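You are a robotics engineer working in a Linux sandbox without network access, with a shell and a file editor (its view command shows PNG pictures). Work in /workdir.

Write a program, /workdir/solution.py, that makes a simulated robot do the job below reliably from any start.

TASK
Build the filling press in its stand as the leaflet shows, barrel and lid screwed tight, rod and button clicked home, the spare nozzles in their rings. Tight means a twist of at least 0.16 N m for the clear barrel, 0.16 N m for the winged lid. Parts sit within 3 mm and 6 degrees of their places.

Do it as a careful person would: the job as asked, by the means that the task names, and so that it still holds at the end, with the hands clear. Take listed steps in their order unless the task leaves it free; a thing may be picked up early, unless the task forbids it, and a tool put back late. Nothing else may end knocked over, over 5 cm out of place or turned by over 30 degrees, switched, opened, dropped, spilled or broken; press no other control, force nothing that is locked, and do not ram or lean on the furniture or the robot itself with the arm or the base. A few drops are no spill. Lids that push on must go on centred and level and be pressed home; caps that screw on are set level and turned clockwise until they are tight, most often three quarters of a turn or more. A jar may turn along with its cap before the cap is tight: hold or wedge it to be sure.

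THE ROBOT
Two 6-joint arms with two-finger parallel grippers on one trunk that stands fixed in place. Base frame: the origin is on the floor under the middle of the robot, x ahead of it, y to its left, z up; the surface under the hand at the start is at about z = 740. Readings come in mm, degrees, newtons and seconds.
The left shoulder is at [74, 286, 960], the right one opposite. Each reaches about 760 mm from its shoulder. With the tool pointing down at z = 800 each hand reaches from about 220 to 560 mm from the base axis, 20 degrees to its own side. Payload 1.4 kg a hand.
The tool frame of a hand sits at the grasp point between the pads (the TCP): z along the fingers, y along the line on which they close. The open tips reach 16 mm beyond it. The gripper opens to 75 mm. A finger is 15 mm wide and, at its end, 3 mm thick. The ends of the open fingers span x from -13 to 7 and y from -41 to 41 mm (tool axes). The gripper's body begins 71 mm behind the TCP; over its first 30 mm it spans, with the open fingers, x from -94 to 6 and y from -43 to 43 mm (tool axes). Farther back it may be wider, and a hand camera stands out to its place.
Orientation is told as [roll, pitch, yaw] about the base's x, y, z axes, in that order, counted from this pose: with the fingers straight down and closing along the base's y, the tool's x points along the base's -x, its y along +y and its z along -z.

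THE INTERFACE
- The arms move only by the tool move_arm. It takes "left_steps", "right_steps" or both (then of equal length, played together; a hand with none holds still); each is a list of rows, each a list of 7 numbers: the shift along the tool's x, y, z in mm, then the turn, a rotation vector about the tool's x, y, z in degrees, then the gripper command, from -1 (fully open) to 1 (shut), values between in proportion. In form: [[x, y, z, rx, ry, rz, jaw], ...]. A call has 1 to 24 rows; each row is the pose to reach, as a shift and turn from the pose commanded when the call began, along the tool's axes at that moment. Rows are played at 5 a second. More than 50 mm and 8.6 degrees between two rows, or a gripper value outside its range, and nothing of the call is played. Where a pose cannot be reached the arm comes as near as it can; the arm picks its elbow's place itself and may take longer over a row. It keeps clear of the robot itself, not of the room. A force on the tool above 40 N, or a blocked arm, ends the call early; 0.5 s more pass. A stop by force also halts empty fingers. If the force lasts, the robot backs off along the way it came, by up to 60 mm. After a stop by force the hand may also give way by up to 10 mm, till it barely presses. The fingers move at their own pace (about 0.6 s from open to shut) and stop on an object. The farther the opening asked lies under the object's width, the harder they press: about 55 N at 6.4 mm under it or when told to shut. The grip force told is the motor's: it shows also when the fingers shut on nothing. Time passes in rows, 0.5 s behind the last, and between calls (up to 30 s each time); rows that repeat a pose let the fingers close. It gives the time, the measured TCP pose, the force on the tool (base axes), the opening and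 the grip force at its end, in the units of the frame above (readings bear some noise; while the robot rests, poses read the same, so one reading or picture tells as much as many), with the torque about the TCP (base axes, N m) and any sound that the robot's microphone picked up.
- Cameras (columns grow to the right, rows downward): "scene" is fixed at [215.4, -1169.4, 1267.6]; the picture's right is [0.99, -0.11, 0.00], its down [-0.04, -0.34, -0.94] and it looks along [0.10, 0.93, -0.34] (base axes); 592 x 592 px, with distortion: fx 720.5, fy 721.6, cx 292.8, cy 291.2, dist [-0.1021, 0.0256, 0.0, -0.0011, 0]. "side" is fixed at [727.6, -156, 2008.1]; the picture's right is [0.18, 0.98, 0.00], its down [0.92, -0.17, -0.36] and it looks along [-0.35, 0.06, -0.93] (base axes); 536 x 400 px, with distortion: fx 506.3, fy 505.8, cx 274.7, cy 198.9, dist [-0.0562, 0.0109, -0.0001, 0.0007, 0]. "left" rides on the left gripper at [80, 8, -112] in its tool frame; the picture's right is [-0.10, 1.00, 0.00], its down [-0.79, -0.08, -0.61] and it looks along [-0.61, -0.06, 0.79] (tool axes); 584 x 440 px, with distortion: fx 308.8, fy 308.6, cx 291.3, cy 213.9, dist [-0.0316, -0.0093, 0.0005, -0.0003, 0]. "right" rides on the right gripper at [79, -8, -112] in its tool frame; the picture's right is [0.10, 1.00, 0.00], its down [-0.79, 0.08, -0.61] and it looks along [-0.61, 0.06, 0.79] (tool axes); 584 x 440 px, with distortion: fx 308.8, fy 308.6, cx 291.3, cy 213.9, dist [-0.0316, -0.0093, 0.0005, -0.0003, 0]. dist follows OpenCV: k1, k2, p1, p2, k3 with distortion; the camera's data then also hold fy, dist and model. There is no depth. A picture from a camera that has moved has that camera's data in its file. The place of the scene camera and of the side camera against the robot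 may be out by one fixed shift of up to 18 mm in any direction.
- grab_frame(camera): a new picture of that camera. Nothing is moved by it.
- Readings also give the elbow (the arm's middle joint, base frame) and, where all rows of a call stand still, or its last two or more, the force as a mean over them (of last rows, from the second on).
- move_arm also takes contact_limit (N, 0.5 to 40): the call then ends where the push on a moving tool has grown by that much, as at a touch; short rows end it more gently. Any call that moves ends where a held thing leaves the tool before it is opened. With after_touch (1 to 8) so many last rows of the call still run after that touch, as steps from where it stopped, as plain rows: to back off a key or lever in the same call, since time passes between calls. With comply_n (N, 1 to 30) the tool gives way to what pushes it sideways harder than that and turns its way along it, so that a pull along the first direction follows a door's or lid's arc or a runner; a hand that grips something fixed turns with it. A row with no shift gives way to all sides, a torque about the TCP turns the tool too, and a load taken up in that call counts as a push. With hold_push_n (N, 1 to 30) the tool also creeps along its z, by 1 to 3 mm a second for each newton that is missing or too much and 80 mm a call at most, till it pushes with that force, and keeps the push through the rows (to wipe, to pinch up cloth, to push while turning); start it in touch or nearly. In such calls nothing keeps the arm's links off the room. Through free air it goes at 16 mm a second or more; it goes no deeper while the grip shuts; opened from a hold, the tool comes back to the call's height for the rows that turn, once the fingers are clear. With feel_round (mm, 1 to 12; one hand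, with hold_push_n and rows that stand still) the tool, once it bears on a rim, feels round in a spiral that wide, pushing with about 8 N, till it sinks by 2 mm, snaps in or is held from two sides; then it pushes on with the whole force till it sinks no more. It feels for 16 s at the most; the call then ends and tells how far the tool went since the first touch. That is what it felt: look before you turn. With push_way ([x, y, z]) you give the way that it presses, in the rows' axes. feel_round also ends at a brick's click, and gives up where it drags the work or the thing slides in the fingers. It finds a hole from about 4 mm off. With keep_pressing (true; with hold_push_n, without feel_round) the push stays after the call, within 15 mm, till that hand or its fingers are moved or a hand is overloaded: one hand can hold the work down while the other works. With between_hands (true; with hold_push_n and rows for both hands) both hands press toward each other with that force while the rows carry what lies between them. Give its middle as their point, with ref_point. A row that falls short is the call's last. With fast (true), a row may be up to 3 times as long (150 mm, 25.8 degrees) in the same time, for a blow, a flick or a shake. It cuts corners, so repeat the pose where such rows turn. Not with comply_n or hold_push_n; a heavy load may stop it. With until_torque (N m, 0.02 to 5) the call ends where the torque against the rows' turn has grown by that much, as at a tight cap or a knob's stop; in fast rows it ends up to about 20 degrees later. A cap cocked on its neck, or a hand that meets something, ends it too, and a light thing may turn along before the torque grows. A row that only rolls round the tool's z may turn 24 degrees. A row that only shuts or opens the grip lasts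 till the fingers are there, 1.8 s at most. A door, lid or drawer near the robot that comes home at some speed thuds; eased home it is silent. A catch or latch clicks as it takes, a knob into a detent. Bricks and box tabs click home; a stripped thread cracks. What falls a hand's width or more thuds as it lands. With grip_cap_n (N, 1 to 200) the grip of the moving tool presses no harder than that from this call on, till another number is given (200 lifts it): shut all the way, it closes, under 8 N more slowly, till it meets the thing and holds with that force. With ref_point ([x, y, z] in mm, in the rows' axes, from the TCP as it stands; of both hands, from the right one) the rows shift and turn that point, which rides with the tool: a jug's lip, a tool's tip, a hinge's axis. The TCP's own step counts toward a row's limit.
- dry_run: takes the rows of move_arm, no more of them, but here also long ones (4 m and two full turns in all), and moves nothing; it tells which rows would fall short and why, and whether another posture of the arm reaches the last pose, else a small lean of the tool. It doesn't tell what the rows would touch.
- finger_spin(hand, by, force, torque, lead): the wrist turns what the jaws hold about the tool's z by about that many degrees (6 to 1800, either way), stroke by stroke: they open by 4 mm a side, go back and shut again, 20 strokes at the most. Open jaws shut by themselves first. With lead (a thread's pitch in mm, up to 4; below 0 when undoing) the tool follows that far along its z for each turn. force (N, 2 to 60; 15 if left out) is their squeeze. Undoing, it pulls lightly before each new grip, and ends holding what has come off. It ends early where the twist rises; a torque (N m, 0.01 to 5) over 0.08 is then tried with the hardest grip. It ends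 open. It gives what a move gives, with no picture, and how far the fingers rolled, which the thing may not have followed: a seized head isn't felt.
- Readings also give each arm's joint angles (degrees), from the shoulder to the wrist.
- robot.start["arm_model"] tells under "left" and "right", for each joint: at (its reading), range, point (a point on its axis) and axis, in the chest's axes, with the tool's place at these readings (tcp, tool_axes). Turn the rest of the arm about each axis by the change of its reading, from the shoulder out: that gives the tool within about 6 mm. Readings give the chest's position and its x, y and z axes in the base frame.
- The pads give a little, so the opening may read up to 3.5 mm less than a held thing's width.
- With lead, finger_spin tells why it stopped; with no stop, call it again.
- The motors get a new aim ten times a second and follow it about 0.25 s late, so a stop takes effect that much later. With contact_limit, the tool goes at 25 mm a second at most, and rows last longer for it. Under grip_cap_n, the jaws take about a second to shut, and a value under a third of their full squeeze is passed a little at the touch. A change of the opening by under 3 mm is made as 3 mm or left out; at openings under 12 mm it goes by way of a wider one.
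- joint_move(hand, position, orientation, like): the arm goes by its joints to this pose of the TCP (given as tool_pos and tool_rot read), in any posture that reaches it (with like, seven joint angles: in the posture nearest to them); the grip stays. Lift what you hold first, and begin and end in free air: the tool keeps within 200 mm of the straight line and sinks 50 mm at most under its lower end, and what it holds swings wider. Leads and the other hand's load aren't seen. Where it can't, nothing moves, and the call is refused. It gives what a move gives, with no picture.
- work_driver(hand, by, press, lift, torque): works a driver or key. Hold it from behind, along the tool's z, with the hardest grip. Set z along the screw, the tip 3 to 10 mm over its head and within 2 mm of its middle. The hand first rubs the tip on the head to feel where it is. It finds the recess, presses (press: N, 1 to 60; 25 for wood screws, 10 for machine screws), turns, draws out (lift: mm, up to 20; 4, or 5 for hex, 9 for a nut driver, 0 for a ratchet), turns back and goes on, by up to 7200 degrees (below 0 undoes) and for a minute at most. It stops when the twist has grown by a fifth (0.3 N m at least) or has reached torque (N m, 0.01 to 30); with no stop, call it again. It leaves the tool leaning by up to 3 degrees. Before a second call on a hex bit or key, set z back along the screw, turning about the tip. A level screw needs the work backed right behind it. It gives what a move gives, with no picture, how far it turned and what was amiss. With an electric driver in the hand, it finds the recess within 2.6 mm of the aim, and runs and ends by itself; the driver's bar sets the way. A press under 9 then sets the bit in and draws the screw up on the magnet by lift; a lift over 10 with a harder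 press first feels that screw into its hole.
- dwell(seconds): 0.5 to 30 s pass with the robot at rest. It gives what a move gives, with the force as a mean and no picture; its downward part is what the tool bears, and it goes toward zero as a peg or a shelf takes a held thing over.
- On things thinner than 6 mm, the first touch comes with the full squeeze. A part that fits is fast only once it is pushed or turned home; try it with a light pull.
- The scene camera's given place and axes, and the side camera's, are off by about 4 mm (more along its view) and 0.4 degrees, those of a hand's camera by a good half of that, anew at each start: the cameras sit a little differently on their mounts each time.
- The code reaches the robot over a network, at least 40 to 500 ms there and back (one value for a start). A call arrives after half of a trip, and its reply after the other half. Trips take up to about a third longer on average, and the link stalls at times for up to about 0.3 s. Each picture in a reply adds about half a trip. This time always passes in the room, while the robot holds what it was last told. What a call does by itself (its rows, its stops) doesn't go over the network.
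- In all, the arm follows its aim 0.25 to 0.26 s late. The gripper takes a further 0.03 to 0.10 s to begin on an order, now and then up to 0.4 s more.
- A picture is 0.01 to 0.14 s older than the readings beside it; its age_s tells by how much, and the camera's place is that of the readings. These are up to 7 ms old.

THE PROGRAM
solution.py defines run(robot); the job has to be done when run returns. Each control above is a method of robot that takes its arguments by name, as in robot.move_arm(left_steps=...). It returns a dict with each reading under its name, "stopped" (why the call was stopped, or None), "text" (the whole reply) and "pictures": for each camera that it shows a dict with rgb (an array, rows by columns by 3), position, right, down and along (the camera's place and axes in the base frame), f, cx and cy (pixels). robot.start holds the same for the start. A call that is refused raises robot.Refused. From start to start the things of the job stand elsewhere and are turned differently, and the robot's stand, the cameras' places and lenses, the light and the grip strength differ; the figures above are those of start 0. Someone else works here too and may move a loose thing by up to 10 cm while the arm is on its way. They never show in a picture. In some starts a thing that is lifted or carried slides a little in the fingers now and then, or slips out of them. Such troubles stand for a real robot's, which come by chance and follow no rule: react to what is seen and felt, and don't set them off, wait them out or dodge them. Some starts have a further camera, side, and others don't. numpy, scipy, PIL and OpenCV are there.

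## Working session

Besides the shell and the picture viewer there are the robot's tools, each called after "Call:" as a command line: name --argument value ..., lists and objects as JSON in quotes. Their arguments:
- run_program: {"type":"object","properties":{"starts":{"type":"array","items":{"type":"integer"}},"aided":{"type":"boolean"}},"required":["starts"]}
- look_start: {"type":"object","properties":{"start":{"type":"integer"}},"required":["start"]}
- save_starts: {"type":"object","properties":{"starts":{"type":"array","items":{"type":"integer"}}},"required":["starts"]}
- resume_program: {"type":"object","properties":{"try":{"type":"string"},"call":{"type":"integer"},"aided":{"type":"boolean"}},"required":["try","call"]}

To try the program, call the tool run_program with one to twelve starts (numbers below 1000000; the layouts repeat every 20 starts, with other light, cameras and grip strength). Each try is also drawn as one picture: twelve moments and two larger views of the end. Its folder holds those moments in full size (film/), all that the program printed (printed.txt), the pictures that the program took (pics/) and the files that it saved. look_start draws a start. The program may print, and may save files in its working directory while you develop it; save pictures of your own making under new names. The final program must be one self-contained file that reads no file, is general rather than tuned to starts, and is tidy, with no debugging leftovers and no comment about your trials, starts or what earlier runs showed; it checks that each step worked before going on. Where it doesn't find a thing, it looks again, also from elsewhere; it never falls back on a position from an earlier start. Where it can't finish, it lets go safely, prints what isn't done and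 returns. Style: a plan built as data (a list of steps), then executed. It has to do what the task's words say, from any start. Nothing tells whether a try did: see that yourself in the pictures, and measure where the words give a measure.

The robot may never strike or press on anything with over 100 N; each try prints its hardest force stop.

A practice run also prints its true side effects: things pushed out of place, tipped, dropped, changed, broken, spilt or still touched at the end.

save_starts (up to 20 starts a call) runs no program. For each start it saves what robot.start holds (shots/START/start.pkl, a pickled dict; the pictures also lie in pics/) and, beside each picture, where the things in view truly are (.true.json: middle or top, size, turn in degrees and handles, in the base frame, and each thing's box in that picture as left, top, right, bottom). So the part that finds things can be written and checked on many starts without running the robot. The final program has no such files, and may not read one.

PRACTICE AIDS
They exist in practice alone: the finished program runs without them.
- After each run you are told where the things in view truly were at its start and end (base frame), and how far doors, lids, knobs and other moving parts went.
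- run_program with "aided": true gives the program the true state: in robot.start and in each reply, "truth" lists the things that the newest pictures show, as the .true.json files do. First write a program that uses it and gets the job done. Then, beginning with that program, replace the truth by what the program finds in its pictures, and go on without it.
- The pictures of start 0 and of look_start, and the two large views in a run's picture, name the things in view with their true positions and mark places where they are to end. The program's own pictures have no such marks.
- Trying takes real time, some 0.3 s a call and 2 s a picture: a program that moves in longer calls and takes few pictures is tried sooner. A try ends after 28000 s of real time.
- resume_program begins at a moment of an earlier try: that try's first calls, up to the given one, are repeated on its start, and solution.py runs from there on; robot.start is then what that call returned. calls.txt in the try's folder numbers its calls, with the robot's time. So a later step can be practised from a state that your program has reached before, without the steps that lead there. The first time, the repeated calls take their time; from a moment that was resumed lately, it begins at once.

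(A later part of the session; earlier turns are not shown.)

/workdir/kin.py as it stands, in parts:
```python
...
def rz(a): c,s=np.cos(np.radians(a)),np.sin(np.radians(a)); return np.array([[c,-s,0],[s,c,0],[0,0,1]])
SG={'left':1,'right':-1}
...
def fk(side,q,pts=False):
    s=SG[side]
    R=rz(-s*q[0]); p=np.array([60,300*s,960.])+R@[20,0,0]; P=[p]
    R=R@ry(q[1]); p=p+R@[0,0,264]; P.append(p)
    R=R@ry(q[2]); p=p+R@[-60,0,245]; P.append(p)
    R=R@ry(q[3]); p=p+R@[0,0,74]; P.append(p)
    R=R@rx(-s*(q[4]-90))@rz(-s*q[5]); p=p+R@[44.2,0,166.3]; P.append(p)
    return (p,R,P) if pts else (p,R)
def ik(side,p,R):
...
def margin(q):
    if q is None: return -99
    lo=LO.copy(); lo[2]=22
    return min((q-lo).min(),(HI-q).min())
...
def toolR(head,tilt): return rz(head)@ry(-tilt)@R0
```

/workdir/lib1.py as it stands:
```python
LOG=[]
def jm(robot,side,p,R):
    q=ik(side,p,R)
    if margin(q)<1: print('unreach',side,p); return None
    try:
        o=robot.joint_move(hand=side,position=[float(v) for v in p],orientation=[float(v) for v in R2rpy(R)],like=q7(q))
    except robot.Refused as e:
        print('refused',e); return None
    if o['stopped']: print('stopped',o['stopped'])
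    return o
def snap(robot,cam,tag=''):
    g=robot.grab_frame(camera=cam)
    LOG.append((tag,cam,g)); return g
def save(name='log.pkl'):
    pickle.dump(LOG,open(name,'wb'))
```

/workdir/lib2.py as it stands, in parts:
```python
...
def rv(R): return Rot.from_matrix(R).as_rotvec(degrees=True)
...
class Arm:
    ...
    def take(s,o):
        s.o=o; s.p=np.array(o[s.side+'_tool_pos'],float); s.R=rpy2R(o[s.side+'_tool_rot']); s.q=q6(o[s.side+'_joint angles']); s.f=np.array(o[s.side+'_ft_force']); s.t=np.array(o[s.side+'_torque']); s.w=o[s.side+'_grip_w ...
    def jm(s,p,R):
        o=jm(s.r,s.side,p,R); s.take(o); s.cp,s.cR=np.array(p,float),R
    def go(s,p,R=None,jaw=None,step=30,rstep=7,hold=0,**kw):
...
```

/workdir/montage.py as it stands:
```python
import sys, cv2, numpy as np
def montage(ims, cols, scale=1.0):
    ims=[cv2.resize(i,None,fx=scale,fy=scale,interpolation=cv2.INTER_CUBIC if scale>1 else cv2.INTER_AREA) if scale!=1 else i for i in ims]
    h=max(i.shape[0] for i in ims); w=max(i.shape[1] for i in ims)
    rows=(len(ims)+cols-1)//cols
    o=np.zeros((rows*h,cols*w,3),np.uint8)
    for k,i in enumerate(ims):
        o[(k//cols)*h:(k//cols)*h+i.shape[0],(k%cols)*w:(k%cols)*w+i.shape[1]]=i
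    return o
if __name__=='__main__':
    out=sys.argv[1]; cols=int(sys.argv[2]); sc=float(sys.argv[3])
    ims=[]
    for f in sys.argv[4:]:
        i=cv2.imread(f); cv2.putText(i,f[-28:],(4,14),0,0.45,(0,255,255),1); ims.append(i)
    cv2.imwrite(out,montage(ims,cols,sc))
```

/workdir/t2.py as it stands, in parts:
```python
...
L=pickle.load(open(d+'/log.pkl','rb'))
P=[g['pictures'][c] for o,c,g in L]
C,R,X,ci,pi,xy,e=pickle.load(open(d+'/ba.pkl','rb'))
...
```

```bash
cd /workdir; cat $(ls -d runs/*/ | tail -1)/printed.txt
```

```text
jm cmd [440. -90. 900.] err [-1.  -0.6 -0.4] [-0.13  0.27 -0.4 ] dq [-0.08 -0.09  0.38  0.01 -0.02  0.34] F [-8.5 -5.4 -2.9] [ 0.05 -0.01 -0.04] w 75.0 
dwell cmd [440. -90. 900.] err [-0.6 -0.2  0. ] [ 0.05  0.13 -0.39] dq [-0.08 -0.19  0.28  0.01 -0.02  0.34] F [-2.5 -0.8 -0.7] [ 0.06 -0.01 -0.02] w 75.0 
dwell cmd [440. -90. 900.] err [-0.6 -0.2  0.1] [ 0.05  0.13 -0.39] dq [-0.08 -0.19  0.28  0.01 -0.02  0.34] F [-2.5 -1.4 -0.6] [0.01 0.03 0.  ] w 75.0 
down3 cmd [440. -90. 897.] err [ 0.7 -0.2  2.6] [ 0.17 -0.14 -0.39] dq [-0.08 -0.22 -0.27  0.27 -0.02  0.34] F [1.7 2.1 1.7] [ 0.    0.04 -0.05] w 75.0 
down3 cmd [440. -90. 894.] err [0.2 0.1 2.5] [ 0.17 -0.14 -0.39] dq [-0.08 -0.25 -0.19  0.33 -0.02  0.34] F [0.9 0.7 0.2] [ 0.02  0.06 -0.04] w 75.0 
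down3 cmd [440. -90. 891.] err [-0.3 -0.2  2.1] [ 0.13 -0.05 -0.39] dq [-0.08 -0.29  0.    0.18 -0.02  0.34] F [1.4 1.  0.7] [-0.01  0.03 -0.02] w 75.0 
down3 cmd [440. -90. 888.] err [-0.1  0.   2. ] [ 0.13 -0.05 -0.39] dq [-0.08 -0.24  0.01  0.12 -0.02  0.34] F [-0.4  0.3  1.7] [-0.04  0.02  0.  ] w 75.0 
down3 cmd [440. -90. 885.] err [-0.1  0.2  2.7] [ 0.17 -0.14 -0.39] dq [-0.08 -0.3  -0.07  0.26 -0.02  0.34] F [0.6 0.9 1.2] [-0.02  0.02  0.02] w 75.0 
down3 cmd [440. -90. 882.] err [ 0.2 -0.4  3. ] [ 0.17 -0.14 -0.39] dq [-0.08 -0.47  0.07  0.09 -0.02  0.34] F [0.7 1.  0.4] [ 0.01  0.02 -0.04] w 75.0 
down3 cmd [440. -90. 879.] err [0.2 0.1 2.8] [ 0.22 -0.23 -0.39] dq [-0.08 -0.45  0.12  0.02 -0.02  0.34] F [9.4 5.4 1.2] [-0.06  0.08 -0.02] w 75.0 
down3 cmd [440. -90. 876.] err [-0.2  0.   3.3] [ 0.17 -0.14 -0.39] dq [-0.08 -0.54  0.09  0.14 -0.02  0.34] F [ 0.  -0.1  1.4] [ 0.02  0.06 -0.01] w 75.0 
down20 cmd [440. -90. 856.] err [0.4 0.4 3.5] [ 0.22 -0.23 -0.29] dq [ 0.02 -0.42 -0.13  0.24 -0.02  0.34] F [-0.1 -0.4  1.1] [-0.02  0.01 -0.04] w 75.0 
up20 cmd [440. -90. 876.] err [-0.6 -0.7 -4.1] [-0.17  0.36 -0.3 ] dq [-0.08  0.26  0.49 -0.36 -0.02  0.24] F [-1.4 -0.3 -1.7] [ 0.03 -0.04 -0.02] w 75.0 
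x1 cmd [441. -90. 876.] err [ 0.1  0.4 -1.4] [ 0.09  0.04 -0.29] dq [-0.02  0.12  0.11 -0.24 -0.02  0.3 ] F [-2.5 -1.  -0.9] [0.03 0.01 0.01] w 75.0 
x1 cmd [442. -90. 876.] err [-0.9  0.4 -1.4] [ 0.09  0.04 -0.29] dq [ 0.04 -0.13  0.54 -0.42 -0.01  0.36] F [-1.7 -0.3 -1.2] [ 0.02 -0.03  0.  ] w 75.0 
x1 cmd [443. -90. 876.] err [-1.   0.6 -0.1] [ 0.17 -0.14 -0.39] dq [ 0.1  -0.37  0.67 -0.41 -0.    0.41] F [-2.1 -0.8 -0.1] [-0.03 -0.04 -0.02] w 75.0 
x1 cmd [444. -90. 876.] err [-0.8  0.9  0.2] [ 0.22 -0.23 -0.39] dq [ 0.06 -0.52  0.81 -0.6   0.    0.47] F [-1.4 -0.7 -0.5] [ 0.04 -0.05 -0.05] w 75.0 
x1 cmd [445. -90. 876.] err [-0.9  0.8  0.8] [ 0.22 -0.23 -0.29] dq [ 0.12 -0.57  0.85 -0.58  0.01  0.43] F [-3.1 -2.4 -1.2] [ 0.01 -0.03 -0.01] w 75.0 
x1 cmd [446. -90. 876.] err [-1.   1.5  1.4] [ 0.22 -0.23 -0.29] dq [ 0.18 -0.52  0.49 -0.38  0.01  0.49] F [-4.4 -2.8 -1.2] [ 0.02 -0.05  0.  ] w 75.0 
x1 cmd [447. -90. 876.] err [-1.   1.5  0.8] [ 0.22 -0.23 -0.29] dq [ 0.23 -0.48  0.64 -0.47  0.02  0.55] F [-3.5 -1.9 -0.9] [ 0.05 -0.02  0.  ] w 75.0 
x1 cmd [448. -90. 876.] err [-0.9  1.9  1.3] [ 0.22 -0.23 -0.29] dq [ 0.19 -0.43  0.39 -0.36  0.02  0.5 ] F [-2.3 -1.1 -0.5] [0.01 0.   0.01] w 75.0 
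y1 cmd [448. -89. 876.] err [-1.   1.1  1.3] [ 0.22 -0.23 -0.19] dq [ 0.18 -0.57  0.64 -0.47  0.01  0.4 ] F [-1.9 -0.9  0.1] [-0.01  0.   -0.02] w 75.0 
y1 cmd [448. -88. 876.] err [0.  0.9 0.8] [ 0.22 -0.23 -0.19] dq [ 0.08 -0.31  0.38 -0.38  0.    0.29] F [-3.5 -2.4 -0.5] [ 0.02 -0.04  0.  ] w 75.0 
y1 cmd [448. -87. 876.] err [0.2 0.4 1.3] [ 0.22 -0.23 -0.19] dq [-0.03 -0.35  0.33 -0.29 -0.01  0.18] F [-2.9 -1.6 -0.9] [ 0.04 -0.05  0.03] w 75.0 
y1 cmd [448. -86. 876.] err [-0.1  0.   0.9] [ 0.22 -0.23 -0.09] dq [-0.04 -0.4   0.58 -0.4  -0.02  0.08] F [-7.8 -3.6 -0.9] [-0.01  0.05 -0.01] w 75.0 
y1 cmd [448. -85. 876.] err [ 0.1 -1.4  1.1] [ 0.17 -0.14 -0.19] dq [-0.14 -0.54  0.74 -0.41 -0.03  0.07] F [-3.8 -1.8 -0.1] [ 0.03 -0.06 -0.02] w 75.0 
y1 cmd [448. -84. 876.] err [ 0.6 -0.9  1.5] [ 0.22 -0.23 -0.09] dq [-0.15 -0.48  0.49 -0.32 -0.04 -0.03] F [-4.4 -3.3 -0.4] [ 0.01 -0.04  0.02] w 75.0 
y1 cmd [448. -83. 876.] err [ 0.5 -1.3  2.5] [ 0.26 -0.32 -0.09] dq [-0.15 -0.63  0.45 -0.24 -0.04 -0.04] F [-5.1 -3.7 -0.9] [ 0.02 -0.02  0.05] w 75.0 
y1 cmd [448. -82. 876.] err [ 0.6 -1.9  2.9] [ 0.26 -0.32 -0.09] dq [-0.26 -0.77  0.61 -0.35 -0.05 -0.15] F [-2.9 -2.6 -1.6] [ 0.03 -0.05  0.04] w 75.0 
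servo [ 0.6  1.3 -6.4] [-0.21  0.45 -0.1 ]
servo [-2.2  0.5  1.5] [-0.04  0.09  0.1 ]
servo [0.2 0.7 3.4] [ 0.26 -0.32  0.11]
servo [0.  0.5 1.6] [ 0.04 -0.09  0.1 ]
servo [ 0.5 -0.1  0.7] [ 0.04 -0.09 -0.  ]
servo [-0.8 -0.5 -1.8] [-0.08  0.18  0.1 ]
servo [-0.6 -0.4 -1.2] [-0.08  0.18  0.1 ]
servo [ 0.  -0.4 -0.3] [ 0.05  0.13 -0.29]
dither cmd [441.7 -90.1 899.3] err [-0.9  0.1 -0.5] [ 0.05  0.13 -0.09] dq [ 0.08 -0.24  0.5  -0.18 -0.04  0.1 ] F [0.4 1.4 0.2] [ 0.01 -0.02 -0.03] w 75.0 
dither cmd [441.7 -90.1 899.3] err [-1.2 -0.4  0. ] [-0.04  0.09 -0.1 ] dq [-0.02 -0.24  0.5  -0.18 -0.04  0.1 ] F [-0.8 -1.  -0.5] [-0.02  0.    0.  ] w 75.0 
jm cmd [ 560. -200.  900.] err [ 1.8 -4.4 -1.4] [ 0.08  0.01 -0.54] dq [-0.58  0.25  0.03 -0.18 -0.05  0.09] F [ 8.5  1.6 -0.3] [-0.07  0.05  0.03] w 75.0 
dwell cmd [ 560. -200.  900.] err [ 1.6 -3.2 -1.8] [-0.02  0.1  -0.5 ] dq [-0.38  0.25  0.03 -0.18 -0.05  0.09] F [ 1.9 -0.9 -0.1] [ 0.01  0.   -0.02] w 75.0 
dwell cmd [ 560. -200.  900.] err [ 1.5 -2.9 -1.8] [-0.02  0.1  -0.4 ] dq [-0.38  0.25  0.03 -0.18 -0.05  0.09] F [ 1.6 -0.7 -0.1] [-0.01 -0.01 -0.02] w 75.0 
down3 cmd [ 560. -200.  897.] err [ 0.1 -2.5 -0.8] [-0.02  0.1  -0.3 ] dq [-0.28 -0.02  0.09 -0.08 -0.05 -0.01] F [9.  1.8 0.3] [ 0.02  0.08 -0.03] w 75.0 
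down3 cmd [ 560. -200.  894.] err [-0.8 -2.1 -0.9] [-0.05  0.3  -0.2 ] dq [-0.18 -0.09  0.26  0.12  0.05 -0.01] F [-5.3 -1.3 -1. ] [0.   0.02 0.  ] w 75.0 
down3 cmd [ 560. -200.  891.] err [ 0.4 -1.8  2.1] [ 0.02 -0.1  -0.2 ] dq [-0.18 -0.27 -0.06  0.22 -0.05 -0.01] F [-1.1 -0.9  0.8] [0.03 0.06 0.  ] w 75.0 
down3 cmd [ 560. -200.  888.] err [ 1.1 -1.7  4.2] [ 0.05 -0.3  -0.2 ] dq [-0.18 -0.35 -0.27  0.32 -0.05 -0.01] F [-0.4  0.3  0.2] [ 0.02  0.02 -0.02] w 75.0 
down3 cmd [ 560. -200.  885.] err [ 0.7 -1.   4.2] [ 0.07 -0.39 -0.2 ] dq [-0.08 -0.45 -0.08  0.11  0.05 -0.01] F [0.1 0.  0.9] [-0.02  0.08 -0.01] w 75.0 
down3 cmd [ 560. -200.  882.] err [ 0.5 -1.3  4.1] [ 0.05 -0.3  -0.2 ] dq [-0.18 -0.44 -0.07  0.2  -0.05 -0.01] F [ 0.  -0.4  1.5] [0.01 0.05 0.  ] w 75.0 
down3 cmd [ 560. -200.  879.] err [ 1.  -1.3  2.9] [ 0.03 -0.2  -0.2 ] dq [-0.18 -0.25 -0.15  0.19 -0.05 -0.01] F [-1.1 -0.7  0.2] [ 0.01 -0.01  0.  ] w 75.0 
down3 cmd [ 560. -200.  876.] err [ 0.3 -1.3  3.5] [ 0.03 -0.2  -0.2 ] dq [-0.18 -0.36 -0.03  0.18 -0.05 -0.01] F [ 0.7 -0.8  0.9] [-0.02  0.04  0.03] w 75.0 
down20 cmd [ 560. -200.  856.] err [ 0.4 -0.8  3.9] [ 0.05 -0.3  -0.1 ] dq [-0.08 -0.52 -0.01  0.12  0.05 -0.01] F [ 0.6 -1.   1.3] [-0.04  0.08  0.01] w 75.0 
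up20 cmd [ 560. -200.  876.] err [-1.8 -1.5 -4.6] [-0.07  0.39 -0.1 ] dq [-0.08  0.24  0.67 -0.42 -0.05 -0.01] F [ 0.1  0.  -1.8] [ 0.02 -0.04 -0.01] w 75.0 
x1 cmd [ 561. -200.  876.] err [-0.9 -1.6 -3. ] [-0.03  0.2  -0.1 ] dq [-0.16  0.03  0.51 -0.35 -0.04  0.01] F [-8.  -1.1 -0.3] [-0.02  0.01 -0.05] w 75.0 
x1 cmd [ 562. -200.  876.] err [-0.8 -0.4 -0.5] [ 0. -0. -0.] dq [-0.03 -0.18  0.46 -0.28  0.08  0.03] F [3.3 0.4 0.1] [-0.01  0.06  0.03] w 75.0 
x1 cmd [ 563. -200.  876.] err [-0.4 -0.7  0.9] [ 0.03 -0.2  -0.1 ] dq [-0.01 -0.29  0.4  -0.22 -0.01  0.05] F [-8.9 -1.9 -0.7] [-0.01 -0.06 -0.02] w 75.0 
x1 cmd [ 564. -200.  876.] err [ 0.  -0.5  1.7] [ 0.05 -0.3  -0.1 ] dq [ 0.02 -0.4   0.45 -0.35  0.01  0.07] F [-2.5 -1.  -0.9] [ 0.   -0.03 -0.04] w 75.0 
x1 cmd [ 565. -200.  876.] err [0.4 0.  1.5] [ 0.07 -0.39 -0.1 ] dq [-0.06 -0.32  0.39 -0.38  0.02  0.09] F [-2.9 -0.7 -0.3] [ 0.02 -0.01 -0.03] w 75.0 
x1 cmd [ 566. -200.  876.] err [0.3 0.  1.5] [ 0.07 -0.39 -0.1 ] dq [-0.03 -0.33  0.34 -0.42  0.04  0.11] F [-6.8 -0.8 -0.5] [ 0.04 -0.09 -0.02] w 75.0 
x1 cmd [ 567. -200.  876.] err [-0.2  0.3  1.7] [ 0.07 -0.39 -0.1 ] dq [ 0.09 -0.44  0.49 -0.46  0.05  0.13] F [-3.1 -0.1  0.2] [ 0.   -0.08 -0.07] w 75.0 
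x1 cmd [ 568. -200.  876.] err [1.  0.4 1.8] [ 0.07 -0.39 -0.1 ] dq [ 0.02 -0.26  0.14 -0.39  0.06  0.15] F [-2.8 -0.7 -0.7] [ 0.   -0.05 -0.03] w 75.0 
y1 cmd [ 568. -199.  876.] err [ 1.  -0.6  1.8] [ 0.07 -0.39 -0.1 ] dq [-0.11 -0.3   0.21 -0.42 -0.01  0.05] F [-2.5 -0.4  0.4] [ 0.03  0.   -0.01] w 75.0 
y1 cmd [ 568. -198.  876.] err [ 0.9 -0.8  1.9] [ 0.07 -0.39 -0.  ] dq [-0.13 -0.34  0.29 -0.45  0.02 -0.05] F [-3.1 -1.1 -0.4] [ 0.01 -0.03 -0.04] w 75.0 
y1 cmd [ 568. -197.  876.] err [ 0.9 -1.8  2. ] [ 0.07 -0.39 -0.  ] dq [-0.25 -0.39  0.36 -0.48 -0.05 -0.15] F [-1.9 -0.7 -0.2] [ 0.   -0.05  0.01] w 75.0 
y1 cmd [ 568. -196.  876.] err [ 1.4 -1.6  2.1] [ 0.07 -0.39  0.1 ] dq [-0.17 -0.23  0.03 -0.31 -0.12 -0.25] F [2.8 0.3 0.3] [0.02 0.02 0.03] w 75.0 
y1 cmd [ 568. -195.  876.] err [ 1.1 -1.3  1.5] [ 0.05 -0.3   0.2 ] dq [-0.19 -0.18  0.11 -0.25 -0.19 -0.35] F [-1.2 -0.8  0.4] [0.03 0.   0.01] w 75.0 
y1 cmd [ 568. -194.  876.] err [ 0.8 -0.9  1.8] [ 0.07 -0.39  0.2 ] dq [-0.12 -0.32  0.19 -0.28 -0.26 -0.35] F [ 1.9 -0.2  0.7] [0.02 0.02 0.04] w 75.0 
y1 cmd [ 568. -193.  876.] err [ 0.4 -0.3  1.5] [ 0.05 -0.3   0.3 ] dq [-0.04 -0.27  0.26 -0.31 -0.23 -0.25] F [-1.3 -0.9 -0.7] [0.02 0.   0.03] w 75.0 
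y1 cmd [ 568. -192.  876.] err [ 0.5 -1.3  1.5] [ 0.05 -0.3   0.3 ] dq [-0.26 -0.32  0.34 -0.34 -0.3  -0.35] F [-2.9 -0.6  0.1] [-0.01  0.    0.07] w 75.0 
servo [-0.1  2.1 -4.9] [0.11 0.32 0.01]
servo [-2.   0.4 -2. ] [-0.09  0.49 -0.1 ]
servo [-0.1 -0.5  0.4] [-0.12  0.18 -0.36]
servo [ 1.4 -0.6  1.6] [-0.19 -0.34  0.03]
servo [ 1.1 -1.   1.7] [ 0.12 -0.18  0.06]
servo [-0.6  0.6 -0.8] [-0.02  0.1   0.1 ]
servo [-0.6  0.2 -0.8] [0.06 0.11 0.16]
servo [-0.5 -0.1 -0.1] [0.06 0.11 0.06]
dither cmd [ 560.4 -199.9  903.3] err [-0.1 -0.2 -0.1] [-0.02  0.1   0.  ] dq [-0.01  0.04  0.01  0.14 -0.09 -0.1 ] F [-0.1 -0.7 -0.9] [-0.01 -0.01  0.02] w 75.0 
dither cmd [ 560.4 -199.9  903.3] err [-0.7 -0.  -2.6] [-0.1   0.09  0.04] dq [ 0.09  0.04  0.51 -0.36  0.01 -0.  ] F [-1.  -0.6  1.1] [0.01 0.   0.  ] w 75.0 
```

```bash
cd /workdir; cat kin.py lib1.py lib2.py > solution.py; cat >> solution.py <<'E'
def run(robot):
    L=Arm(robot,'left'); A=Arm(robot,'right')
    L.jm([300,330,1000],toolR(0,0))
    A.jm([375,-65,880],toolR(20,20)); A.go(A.cp,jaw=1,hold=3)
    A.go([375,-65,775])
    for k in range(14):
        o=A.go(A.cp+[9,0,0],step=3); print(A.p,A.f,o['stopped'])
        if o['stopped']: break
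    A.go(A.cp+[-20,0,0]); A.go(A.cp+[0,0,100]); robot.grab_frame(camera='scene')
E
```

```text
(no output)
```

Call:
run_program --starts '[0]' --aided true

```text
start 0: the program ran to its end; ended at 25 s after 21 calls; force stops 0; side effects: none; picture: runs/008_start0/film.png
truly, at the start (base frame, mm): press stand middle [446.0, -48.0, 765.0], turned 84.0 degrees; nozzle ring middle [353.0, -226.0, 747.0], turned -128.0 degrees; pink nozzle middle [250.0, 192.0, 759.0], turned -4.0 degrees; yellow nozzle middle [358.0, 189.0, 759.0], turned 24.0 degrees; green nozzle middle [426.0, 105.0, 759.0], turned -93.0 degrees; piston middle [510.0, -185.0, 751.0], turned -85.0 degrees; clear barrel middle [517.0, -280.0, 760.0], turned -174.0 degrees; plunger rod middle [227.0, -50.0, 798.0], turned -103.0 degrees; winged lid middle [230.0, -279.0, 751.0], turned 124.0 degrees; thumb button middle [329.0, -7.0, 752.0], turned 128.0 degrees; drying block middle [242.0, 14.0, 756.0], turned -103.0 degrees; green felt pen middle [347.0, 364.0, 758.0], turned -90.0 degrees; leaflet middle [689.0, 11.0, 873.0], turned -76.0 degrees; pen rest middle [347.0, 359.0, 749.0], turned -90.0 degrees; thumb nut middle [422.0, 370.0, 747.0], turned -90.0 degrees; crank handle middle [247.0, 410.0, 756.0], turned -90.0 degrees
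truly, at the end (base frame, mm): press stand middle [483.0, -49.0, 765.0], turned 87.0 degrees; nozzle ring middle [353.0, -226.0, 747.0], turned -128.0 degrees; pink nozzle middle [250.0, 192.0, 759.0], turned -4.0 degrees; yellow nozzle middle [358.0, 189.0, 759.0], turned 24.0 degrees; green nozzle middle [426.0, 105.0, 759.0], turned -93.0 degrees; piston middle [510.0, -185.0, 751.0], turned -85.0 degrees; clear barrel middle [517.0, -280.0, 760.0], turned -174.0 degrees; plunger rod middle [227.0, -50.0, 798.0], turned -103.0 degrees; winged lid middle [230.0, -279.0, 751.0], turned 124.0 degrees; thumb button middle [329.0, -7.0, 752.0], turned 128.0 degrees; leaflet middle [689.0, 11.0, 873.0], turned -76.0 degrees; green felt pen middle [347.0, 364.0, 758.0], turned -90.0 degrees; crank handle middle [247.0, 410.0, 756.0], turned -90.0 degrees; pen rest middle [347.0, 359.0, 749.0], turned -90.0 degrees; drying block middle [242.0, 14.0, 756.0], turned -103.0 degrees; thumb nut middle [422.0, 370.0, 747.0], turned -90.0 degrees
[383.5 -64.5 775.7] [-5.9 -3.2  0.7] None
[391.7 -64.2 776.1] [-2.5 -2.5  0.3] None
[391.8 -64.8 776.8] [-4.7 -1.7  2.3] None
[392.1 -65.1 777.4] [-5.9 -2.1  4.2] None
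[392.3 -65.4 778.1] [-7.9 -1.9  5.7] None
[392.6 -65.6 778.6] [-9.6 -1.2  6.3] None
[393.  -65.9 779. ] [-16.1  -3.4   8. ] None
[393.1 -65.6 780. ] [-12.3  -1.1   8.4] None
[393.4 -65.9 780.5] [-19.4  -4.1  11.1] None
[395.8 -65.9 781.2] [-14.   -1.3   9.8] None
[399.6 -65.9 781.7] [-15.9  -1.4  10.2] None
[406.3 -66.3 781.6] [-22.7  -5.9  15.9] None
[412.7 -66.5 781.9] [-20.3  -4.4  10.7] None
[420.2 -66.3 782.7] [-14.6  -0.5  10.5] None
```

```bash
cd /workdir; cat kin.py lib1.py lib2.py > solution.py; cat >> solution.py <<'E'
def jac(side,q):
    p,R=fk(side,q); J=np.zeros((6,6))
    for i in range(6):
        d=np.zeros(6); d[i]=0.01; p2,R2=fk(side,q+d); J[:3,i]=(p2-p)/1000/np.radians(.01); J[3:,i]=rv(R2@R.T)/.01
    return J
def run(robot):
    L=Arm(robot,'left'); A=Arm(robot,'right')
    L.jm([300,330,1000],toolR(0,0))
    A.jm([375,-65,880],toolR(20,20)); A.go(A.cp,jaw=1,hold=3)
    A.go([375,-65,775])
    for k in range(18):
        o=A.go(A.cp+[9,0,0],step=3); A.take(robot.dwell(seconds=1))
        print(A.p,A.f,'dq',A.q-ik('right',A.cp,A.cR),'tau',jac('right',A.q).T@np.r_[A.f,A.t])
        if o['stopped']: break
    A.go(A.cp+[-100,0,0],step=10); A.go(A.cp+[0,0,100]); robot.grab_frame(camera='scene')
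E
```

```text
(no output)
```

Call:
run_program --starts '[0]' --aided true

```text
start 0: the program ran to its end; ended at 61 s after 43 calls; force stops 0; side effects: none; picture: runs/009_start0/film.png
truly, at the start (base frame, mm): press stand middle [446.0, -48.0, 765.0], turned 84.0 degrees; nozzle ring middle [353.0, -226.0, 747.0], turned -128.0 degrees; pink nozzle middle [250.0, 192.0, 759.0], turned -4.0 degrees; yellow nozzle middle [358.0, 189.0, 759.0], turned 24.0 degrees; green nozzle middle [426.0, 105.0, 759.0], turned -93.0 degrees; piston middle [510.0, -185.0, 751.0], turned -85.0 degrees; clear barrel middle [517.0, -280.0, 760.0], turned -174.0 degrees; plunger rod middle [227.0, -50.0, 798.0], turned -103.0 degrees; winged lid middle [230.0, -279.0, 751.0], turned 124.0 degrees; thumb button middle [329.0, -7.0, 752.0], turned 128.0 degrees; drying block middle [242.0, 14.0, 756.0], turned -103.0 degrees; green felt pen middle [347.0, 364.0, 758.0], turned -90.0 degrees; leaflet middle [689.0, 11.0, 873.0], turned -76.0 degrees; pen rest middle [347.0, 359.0, 749.0], turned -90.0 degrees; thumb nut middle [422.0, 370.0, 747.0], turned -90.0 degrees; crank handle middle [247.0, 410.0, 756.0], turned -90.0 degrees
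truly, at the end (base frame, mm): press stand middle [512.0, -49.0, 765.0], turned 87.0 degrees; nozzle ring middle [353.0, -226.0, 747.0], turned -128.0 degrees; pink nozzle middle [250.0, 192.0, 759.0], turned -4.0 degrees; yellow nozzle middle [358.0, 189.0, 759.0], turned 24.0 degrees; green nozzle middle [426.0, 105.0, 759.0], turned -93.0 degrees; piston middle [510.0, -185.0, 751.0], turned -85.0 degrees; clear barrel middle [517.0, -280.0, 760.0], turned -174.0 degrees; plunger rod middle [227.0, -50.0, 798.0], turned -103.0 degrees; winged lid middle [230.0, -279.0, 751.0], turned 124.0 degrees; thumb button middle [329.0, -7.0, 752.0], turned 128.0 degrees; drying block middle [242.0, 14.0, 756.0], turned -103.0 degrees; green felt pen middle [347.0, 364.0, 758.0], turned -90.0 degrees; crank handle middle [247.0, 410.0, 756.0], turned -90.0 degrees; leaflet middle [689.0, 11.0, 873.0], turned -76.0 degrees; pen rest middle [347.0, 359.0, 749.0], turned -90.0 degrees; thumb nut middle [422.0, 370.0, 747.0], turned -90.0 degrees
[383.6 -64.3 775.9] [-2.4 -0.9 -0.3] dq [ 0.12 -0.42  0.5  -0.56  0.2   0.27] tau [ 0.25  0.54  1.04  0.58 -0.11  0.02]
[391.4 -65.  776.4] [-2.5 -0.1  1. ] dq [ 0.2  -0.62  0.74 -0.41  0.16  0.41] tau [ 0.53 -0.09  0.52  0.38 -0.16  0.05]
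[391.8 -65.3 777. ] [-4.3 -1.3  2.3] dq [ 0.56 -0.86  0.74  1.59 -0.49  0.53] tau [ 0.55 -0.27  1.    0.8  -0.14  0.03]
[392.1 -65.7 777.5] [-6.5 -1.4  3.5] dq [ 0.78 -1.22  0.9   3.25 -1.35  0.61] tau [ 0.99 -0.43  1.42  1.2  -0.3   0.09]
[392.3 -65.9 778.2] [-8.5 -1.6  6. ] dq [ 1.08 -1.51  1.13  4.86 -2.22  0.78] tau [ 1.43 -1.12  1.5   1.56 -0.43  0.06]
[392.5 -66.  778.6] [-9.5 -0.5  6. ] dq [ 1.36 -1.74  1.34  6.53 -3.09  1.02] tau [ 2.03 -1.12  1.54  1.62 -0.7   0.14]
[392.7 -66.2 779.2] [-10.3  -0.5   8.4] dq [ 1.51 -1.9   1.43  8.34 -4.07  1.03] tau [ 2.17 -1.95  1.27  1.81 -0.82  0.2 ]
[393.2 -66.3 779.9] [-12.2  -1.   10. ] dq [ 1.84 -1.89  1.4  10.11 -4.66  1.23] tau [ 2.48 -2.23  1.64  2.33 -0.94  0.18]
[393.3 -66.5 780.8] [-12.8  -1.1  10.5] dq [ 1.95 -2.03  1.56 11.82 -5.66  1.4 ] tau [ 2.58 -2.28  1.8   2.59 -1.02  0.2 ]
[395.3 -66.3 781.1] [-14.4  -0.3  10.2] dq [ 2.13 -2.11  1.73 13.08 -6.16  1.45] tau [ 3.3  -2.01  2.19  2.88 -1.29  0.18]
[399.7 -66.3 781.8] [-14.6  -0.6  10.6] dq [ 2.2  -2.14  1.9  13.97 -6.57  1.29] tau [ 3.21 -2.12  2.23  3.04 -1.27  0.21]
[406.1 -66.7 781.9] [-13.9  -1.   10.6] dq [ 2.25 -2.23  1.9  14.59 -6.49  1.31] tau [ 2.93 -2.25  2.02  2.98 -1.15  0.17]
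[411.9 -66.4 782.5] [-15.9  -1.2  10. ] dq [ 2.38 -2.29  2.14 15.13 -6.61  1.3 ] tau [ 3.32 -1.51  2.95  3.66 -1.33  0.21]
[420.6 -67.  782.7] [-14.5  -0.6   9.4] dq [ 2.19 -2.12  1.84 15.69 -6.53  1.29] tau [ 3.21 -1.59  2.47  3.31 -1.26  0.19]
[430.  -67.9 782.7] [-14.3  -0.7   9.5] dq [ 2.19 -2.13  1.82 15.74 -5.96  1.26] tau [ 3.1  -1.73  2.31  3.3  -1.17  0.19]
[440.5 -68.3 782.9] [-13.1  -0.3   9.5] dq [ 1.97 -2.16  1.92 15.58 -5.7   1.21] tau [ 2.97 -2.12  1.7   2.91 -1.09  0.16]
[449.1 -67.8 783.2] [-13.7  -0.9   9.9] dq [ 2.04 -2.31  2.2  15.58 -5.54  1.15] tau [ 2.88 -2.07  1.93  3.27 -1.07  0.16]
[460.7 -68.3 783.1] [-13.8  -1.3   8.5] dq [ 1.89 -2.22  2.01 15.4  -5.09  1.07] tau [ 2.66 -1.49  2.19  3.31 -0.99  0.2 ]
```

```bash
cd /workdir; cat kin.py lib1.py lib2.py > solution.py; cat >> solution.py <<'E'
def J(A,p,R):
    A.jm(p,R); A.take(A.r.dwell(seconds=0.5))
def run(robot):
    L=Arm(robot,'left'); A=Arm(robot,'right')
    L.jm([300,330,1000],toolR(0,0))
    # finger openings against the leaflet
    J(A,[560,-80,900],toolR(14,45))
    for j in (-1,-0.6,-0.2,0.2,0.6,1):
        A.go(A.cp,jaw=j,hold=4); snap(robot,'right',A.o)
    A.go(A.cp,jaw=-1,hold=4)
    # left hand seen from the right camera
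    J(A,[330,-130,930],toolR(80,25))
    for hd in (0,-45,-90,-135,45):
        o=jm(robot,'left',[380,60,900],toolR(hd,0))
        if o: o=robot.dwell(seconds=.5); snap(robot,'right',o); snap(robot,'scene',o)
    L.jm([300,330,1000],toolR(0,0))
    # close-ups
    T={t['name']:np.array(t['centre']) for t in robot.start['truth']}
    for side,X,names in (('right',A,['press stand','nozzle ring','piston','clear barrel','winged lid','thumb button','plunger rod']),('left',L,['yellow nozzle','green nozzle','press stand'])):
        for n in names:
            c=T[n]+([0,0,35] if 'rod' in n else 0); a=np.degrees(np.arctan2(c[1]-300*SG[side],c[0]-60))
            for dh,t,up,fw in ((0,0,50,40),(60,0,55,10),(-60,0,55,10),(0,30,55,-20),(50,25,55,-20),(-50,25,55,-20)):
                R=toolR(a+dh,t); p=c+[0,0,up+(12 if 'stand' in n else 0)]+rz(a+dh)@[fw,0,0]
                cam=p+R@[85,0,-115]
                if margin(ik(side,p,R))<2: continue
                if np.linalg.norm((cam-T['plunger rod'])[:2])<60 and cam[2]<900: continue
                J(X,p+[0,0,70],R) if margin(ik(side,p+[0,0,70],R))>2 else None
                X.go(p,R); X.take(robot.dwell(seconds=.5)); snap(robot,side,X.o); LOG[-1][2]['name']=n
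                X.go(p+[0,0,70],R) if margin(ik(side,p+[0,0,70],R))>2 else None
        X.jm([300,330*SG[side],1000],toolR(0,0))
    save()
E
python3 - <<'E'
import cv2
from montage import *
ims=[cv2.imread(f'shots/{s}/pics/000_{c}.png')[140:230,180:410] for c in ('right','left') for s in range(8)]
for i in ims: cv2.line(i,(0,30),(230,30),(0,0,255)); cv2.line(i,(33,0),(33,90),(0,0,255)); cv2.line(i,(195,0),(195,90),(0,0,255))
cv2.imwrite('v/a.png',montage(ims,4,2))
E
```

```text
(no output)
```

View /workdir/v/a.png

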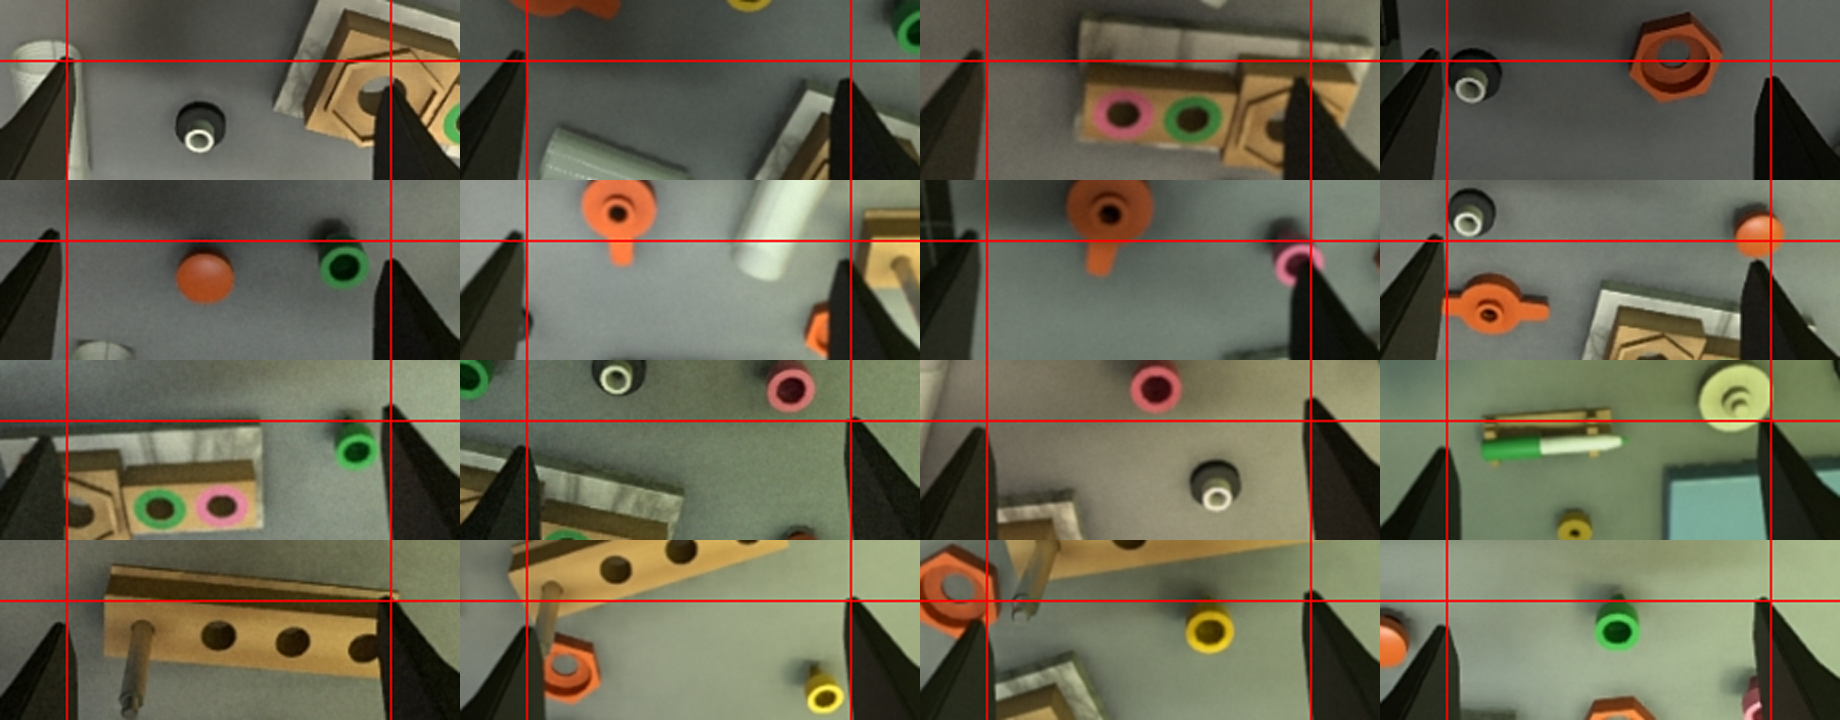

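Call:
run_program --starts '[0]' --aided true

```text
start 0: the program ran to its end; ended at 367 s after 359 calls; force stops 0; side effects: none; picture: runs/010_start0/film.png
truly, at the start (base frame, mm): press stand middle [446.0, -48.0, 765.0], turned 84.0 degrees; nozzle ring middle [353.0, -226.0, 747.0], turned -128.0 degrees; pink nozzle middle [250.0, 192.0, 759.0], turned -4.0 degrees; yellow nozzle middle [358.0, 189.0, 759.0], turned 24.0 degrees; green nozzle middle [426.0, 105.0, 759.0], turned -93.0 degrees; piston middle [510.0, -185.0, 751.0], turned -85.0 degrees; clear barrel middle [517.0, -280.0, 760.0], turned -174.0 degrees; plunger rod middle [227.0, -50.0, 798.0], turned -103.0 degrees; winged lid middle [230.0, -279.0, 751.0], turned 124.0 degrees; thumb button middle [329.0, -7.0, 752.0], turned 128.0 degrees; drying block middle [242.0, 14.0, 756.0], turned -103.0 degrees; green felt pen middle [347.0, 364.0, 758.0], turned -90.0 degrees; leaflet middle [689.0, 11.0, 873.0], turned -76.0 degrees; pen rest middle [347.0, 359.0, 749.0], turned -90.0 degrees; thumb nut middle [422.0, 370.0, 747.0], turned -90.0 degrees; crank handle middle [247.0, 410.0, 756.0], turned -90.0 degrees
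truly, at the end (base frame, mm): press stand middle [446.0, -48.0, 765.0], turned 84.0 degrees; nozzle ring middle [353.0, -226.0, 747.0], turned -128.0 degrees; pink nozzle middle [250.0, 192.0, 759.0], turned -4.0 degrees; yellow nozzle middle [358.0, 189.0, 759.0], turned 24.0 degrees; green nozzle middle [426.0, 105.0, 759.0], turned -93.0 degrees; piston middle [510.0, -185.0, 751.0], turned -85.0 degrees; clear barrel middle [517.0, -280.0, 760.0], turned -174.0 degrees; plunger rod middle [227.0, -50.0, 798.0], turned -103.0 degrees; winged lid middle [230.0, -279.0, 751.0], turned 124.0 degrees; thumb button middle [329.0, -7.0, 752.0], turned 128.0 degrees; green felt pen middle [347.0, 364.0, 758.0], turned -90.0 degrees; crank handle middle [247.0, 410.0, 756.0], turned -90.0 degrees; pen rest middle [347.0, 359.0, 749.0], turned -90.0 degrees; thumb nut middle [422.0, 370.0, 747.0], turned -90.0 degrees; purple pen holder middle [490.0, 365.0, 782.0], turned -90.0 degrees; rubber chuck middle [247.0, 475.0, 750.0], turned -90.0 degrees
```

```bash
cd /workdir; python3 - <<'E'
import cv2,pickle
from montage import *
L=pickle.load(open('runs/010_start0/log.pkl','rb'))
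ims=[]
for k,(o,c,g) in enumerate(L):
    im=g['pictures'][c]['rgb'][:,:,::-1].copy(); cv2.putText(im,str(k),(130,20),0,0.6,(0,255,255),2); ims.append(im)
print([(k,l[1],l[2].get('name')) for k,l in enumerate(L)])
cv2.imwrite('v/a.png',montage([i for i,l in zip(ims[:16],L) if l[1]!='scene'][3:],3))
C=[cv2.resize(i[0:230,120:470],None,fx=1,fy=1) for i,l in zip(ims,L) if 'name' in l[2]]
cv2.imwrite('v/b.png',montage(C,6))
E
```

```text
[(0, 'right', None), (1, 'right', None), (2, 'right', None), (3, 'right', None), (4, 'right', None), (5, 'right', None), (6, 'right', None), (7, 'scene', None), (8, 'right', None), (9, 'scene', None), (10, 'right', None), (11, 'scene', None), (12, 'right', None), (13, 'scene', None), (14, 'right', None), (15, 'scene', None), (16, 'right', 'press stand'), (17, 'right', 'press stand'), (18, 'right', 'press stand'), (19, 'right', 'press stand'), (20, 'right', 'press stand'), (21, 'right', 'nozzle ring'), (22, 'right', 'nozzle ring'), (23, 'right', 'nozzle ring'), (24, 'right', 'nozzle ring'), (25, 'right', 'nozzle ring'), (26, 'right', 'nozzle ring'), (27, 'right', 'piston'), (28, 'right', 'piston'), (29, 'right', 'piston'), (30, 'right', 'piston'), (31, 'right', 'piston'), (32, 'right', 'clear barrel'), (33, 'right', 'clear barrel'), (34, 'right', 'clear barrel'), (35, 'right', 'clear barrel'), (36, 'right', 'clear barrel'), (37, 'right', 'winged lid'), (38, 'right', 'winged lid'), (39, 'right', 'winged lid'), (40, 'right', 'winged lid'), (41, 'right', 'winged lid'), (42, 'right', 'thumb button'), (43, 'right', 'thumb button'), (44, 'right', 'thumb button'), (45, 'right', 'thumb button'), (46, 'right', 'thumb button'), (47, 'right', 'thumb button'), (48, 'right', 'plunger rod'), (49, 'right', 'plunger rod'), (50, 'right', 'plunger rod'), (51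, 'right', 'plunger rod'), (52, 'right', 'plunger rod'), (53, 'right', 'plunger rod'), (54, 'left', 'yellow nozzle'), (55, 'left', 'yellow nozzle'), (56, 'left', 'yellow nozzle'), (57, 'left', 'yellow nozzle'), (58, 'left', 'yellow nozzle'), (59, 'left', 'yellow nozzle'), (60, 'left', 'green nozzle'), (61, 'left', 'green nozzle'), (62, 'left', 'green nozzle'), (63, 'left', 'green nozzle'), (64, 'left', 'green nozzle'), (65, 'left', 'green nozzle'), (66, 'left', 'press stand'), (67, 'left', 'press stand'), (68, 'left', 'press stand')]
```

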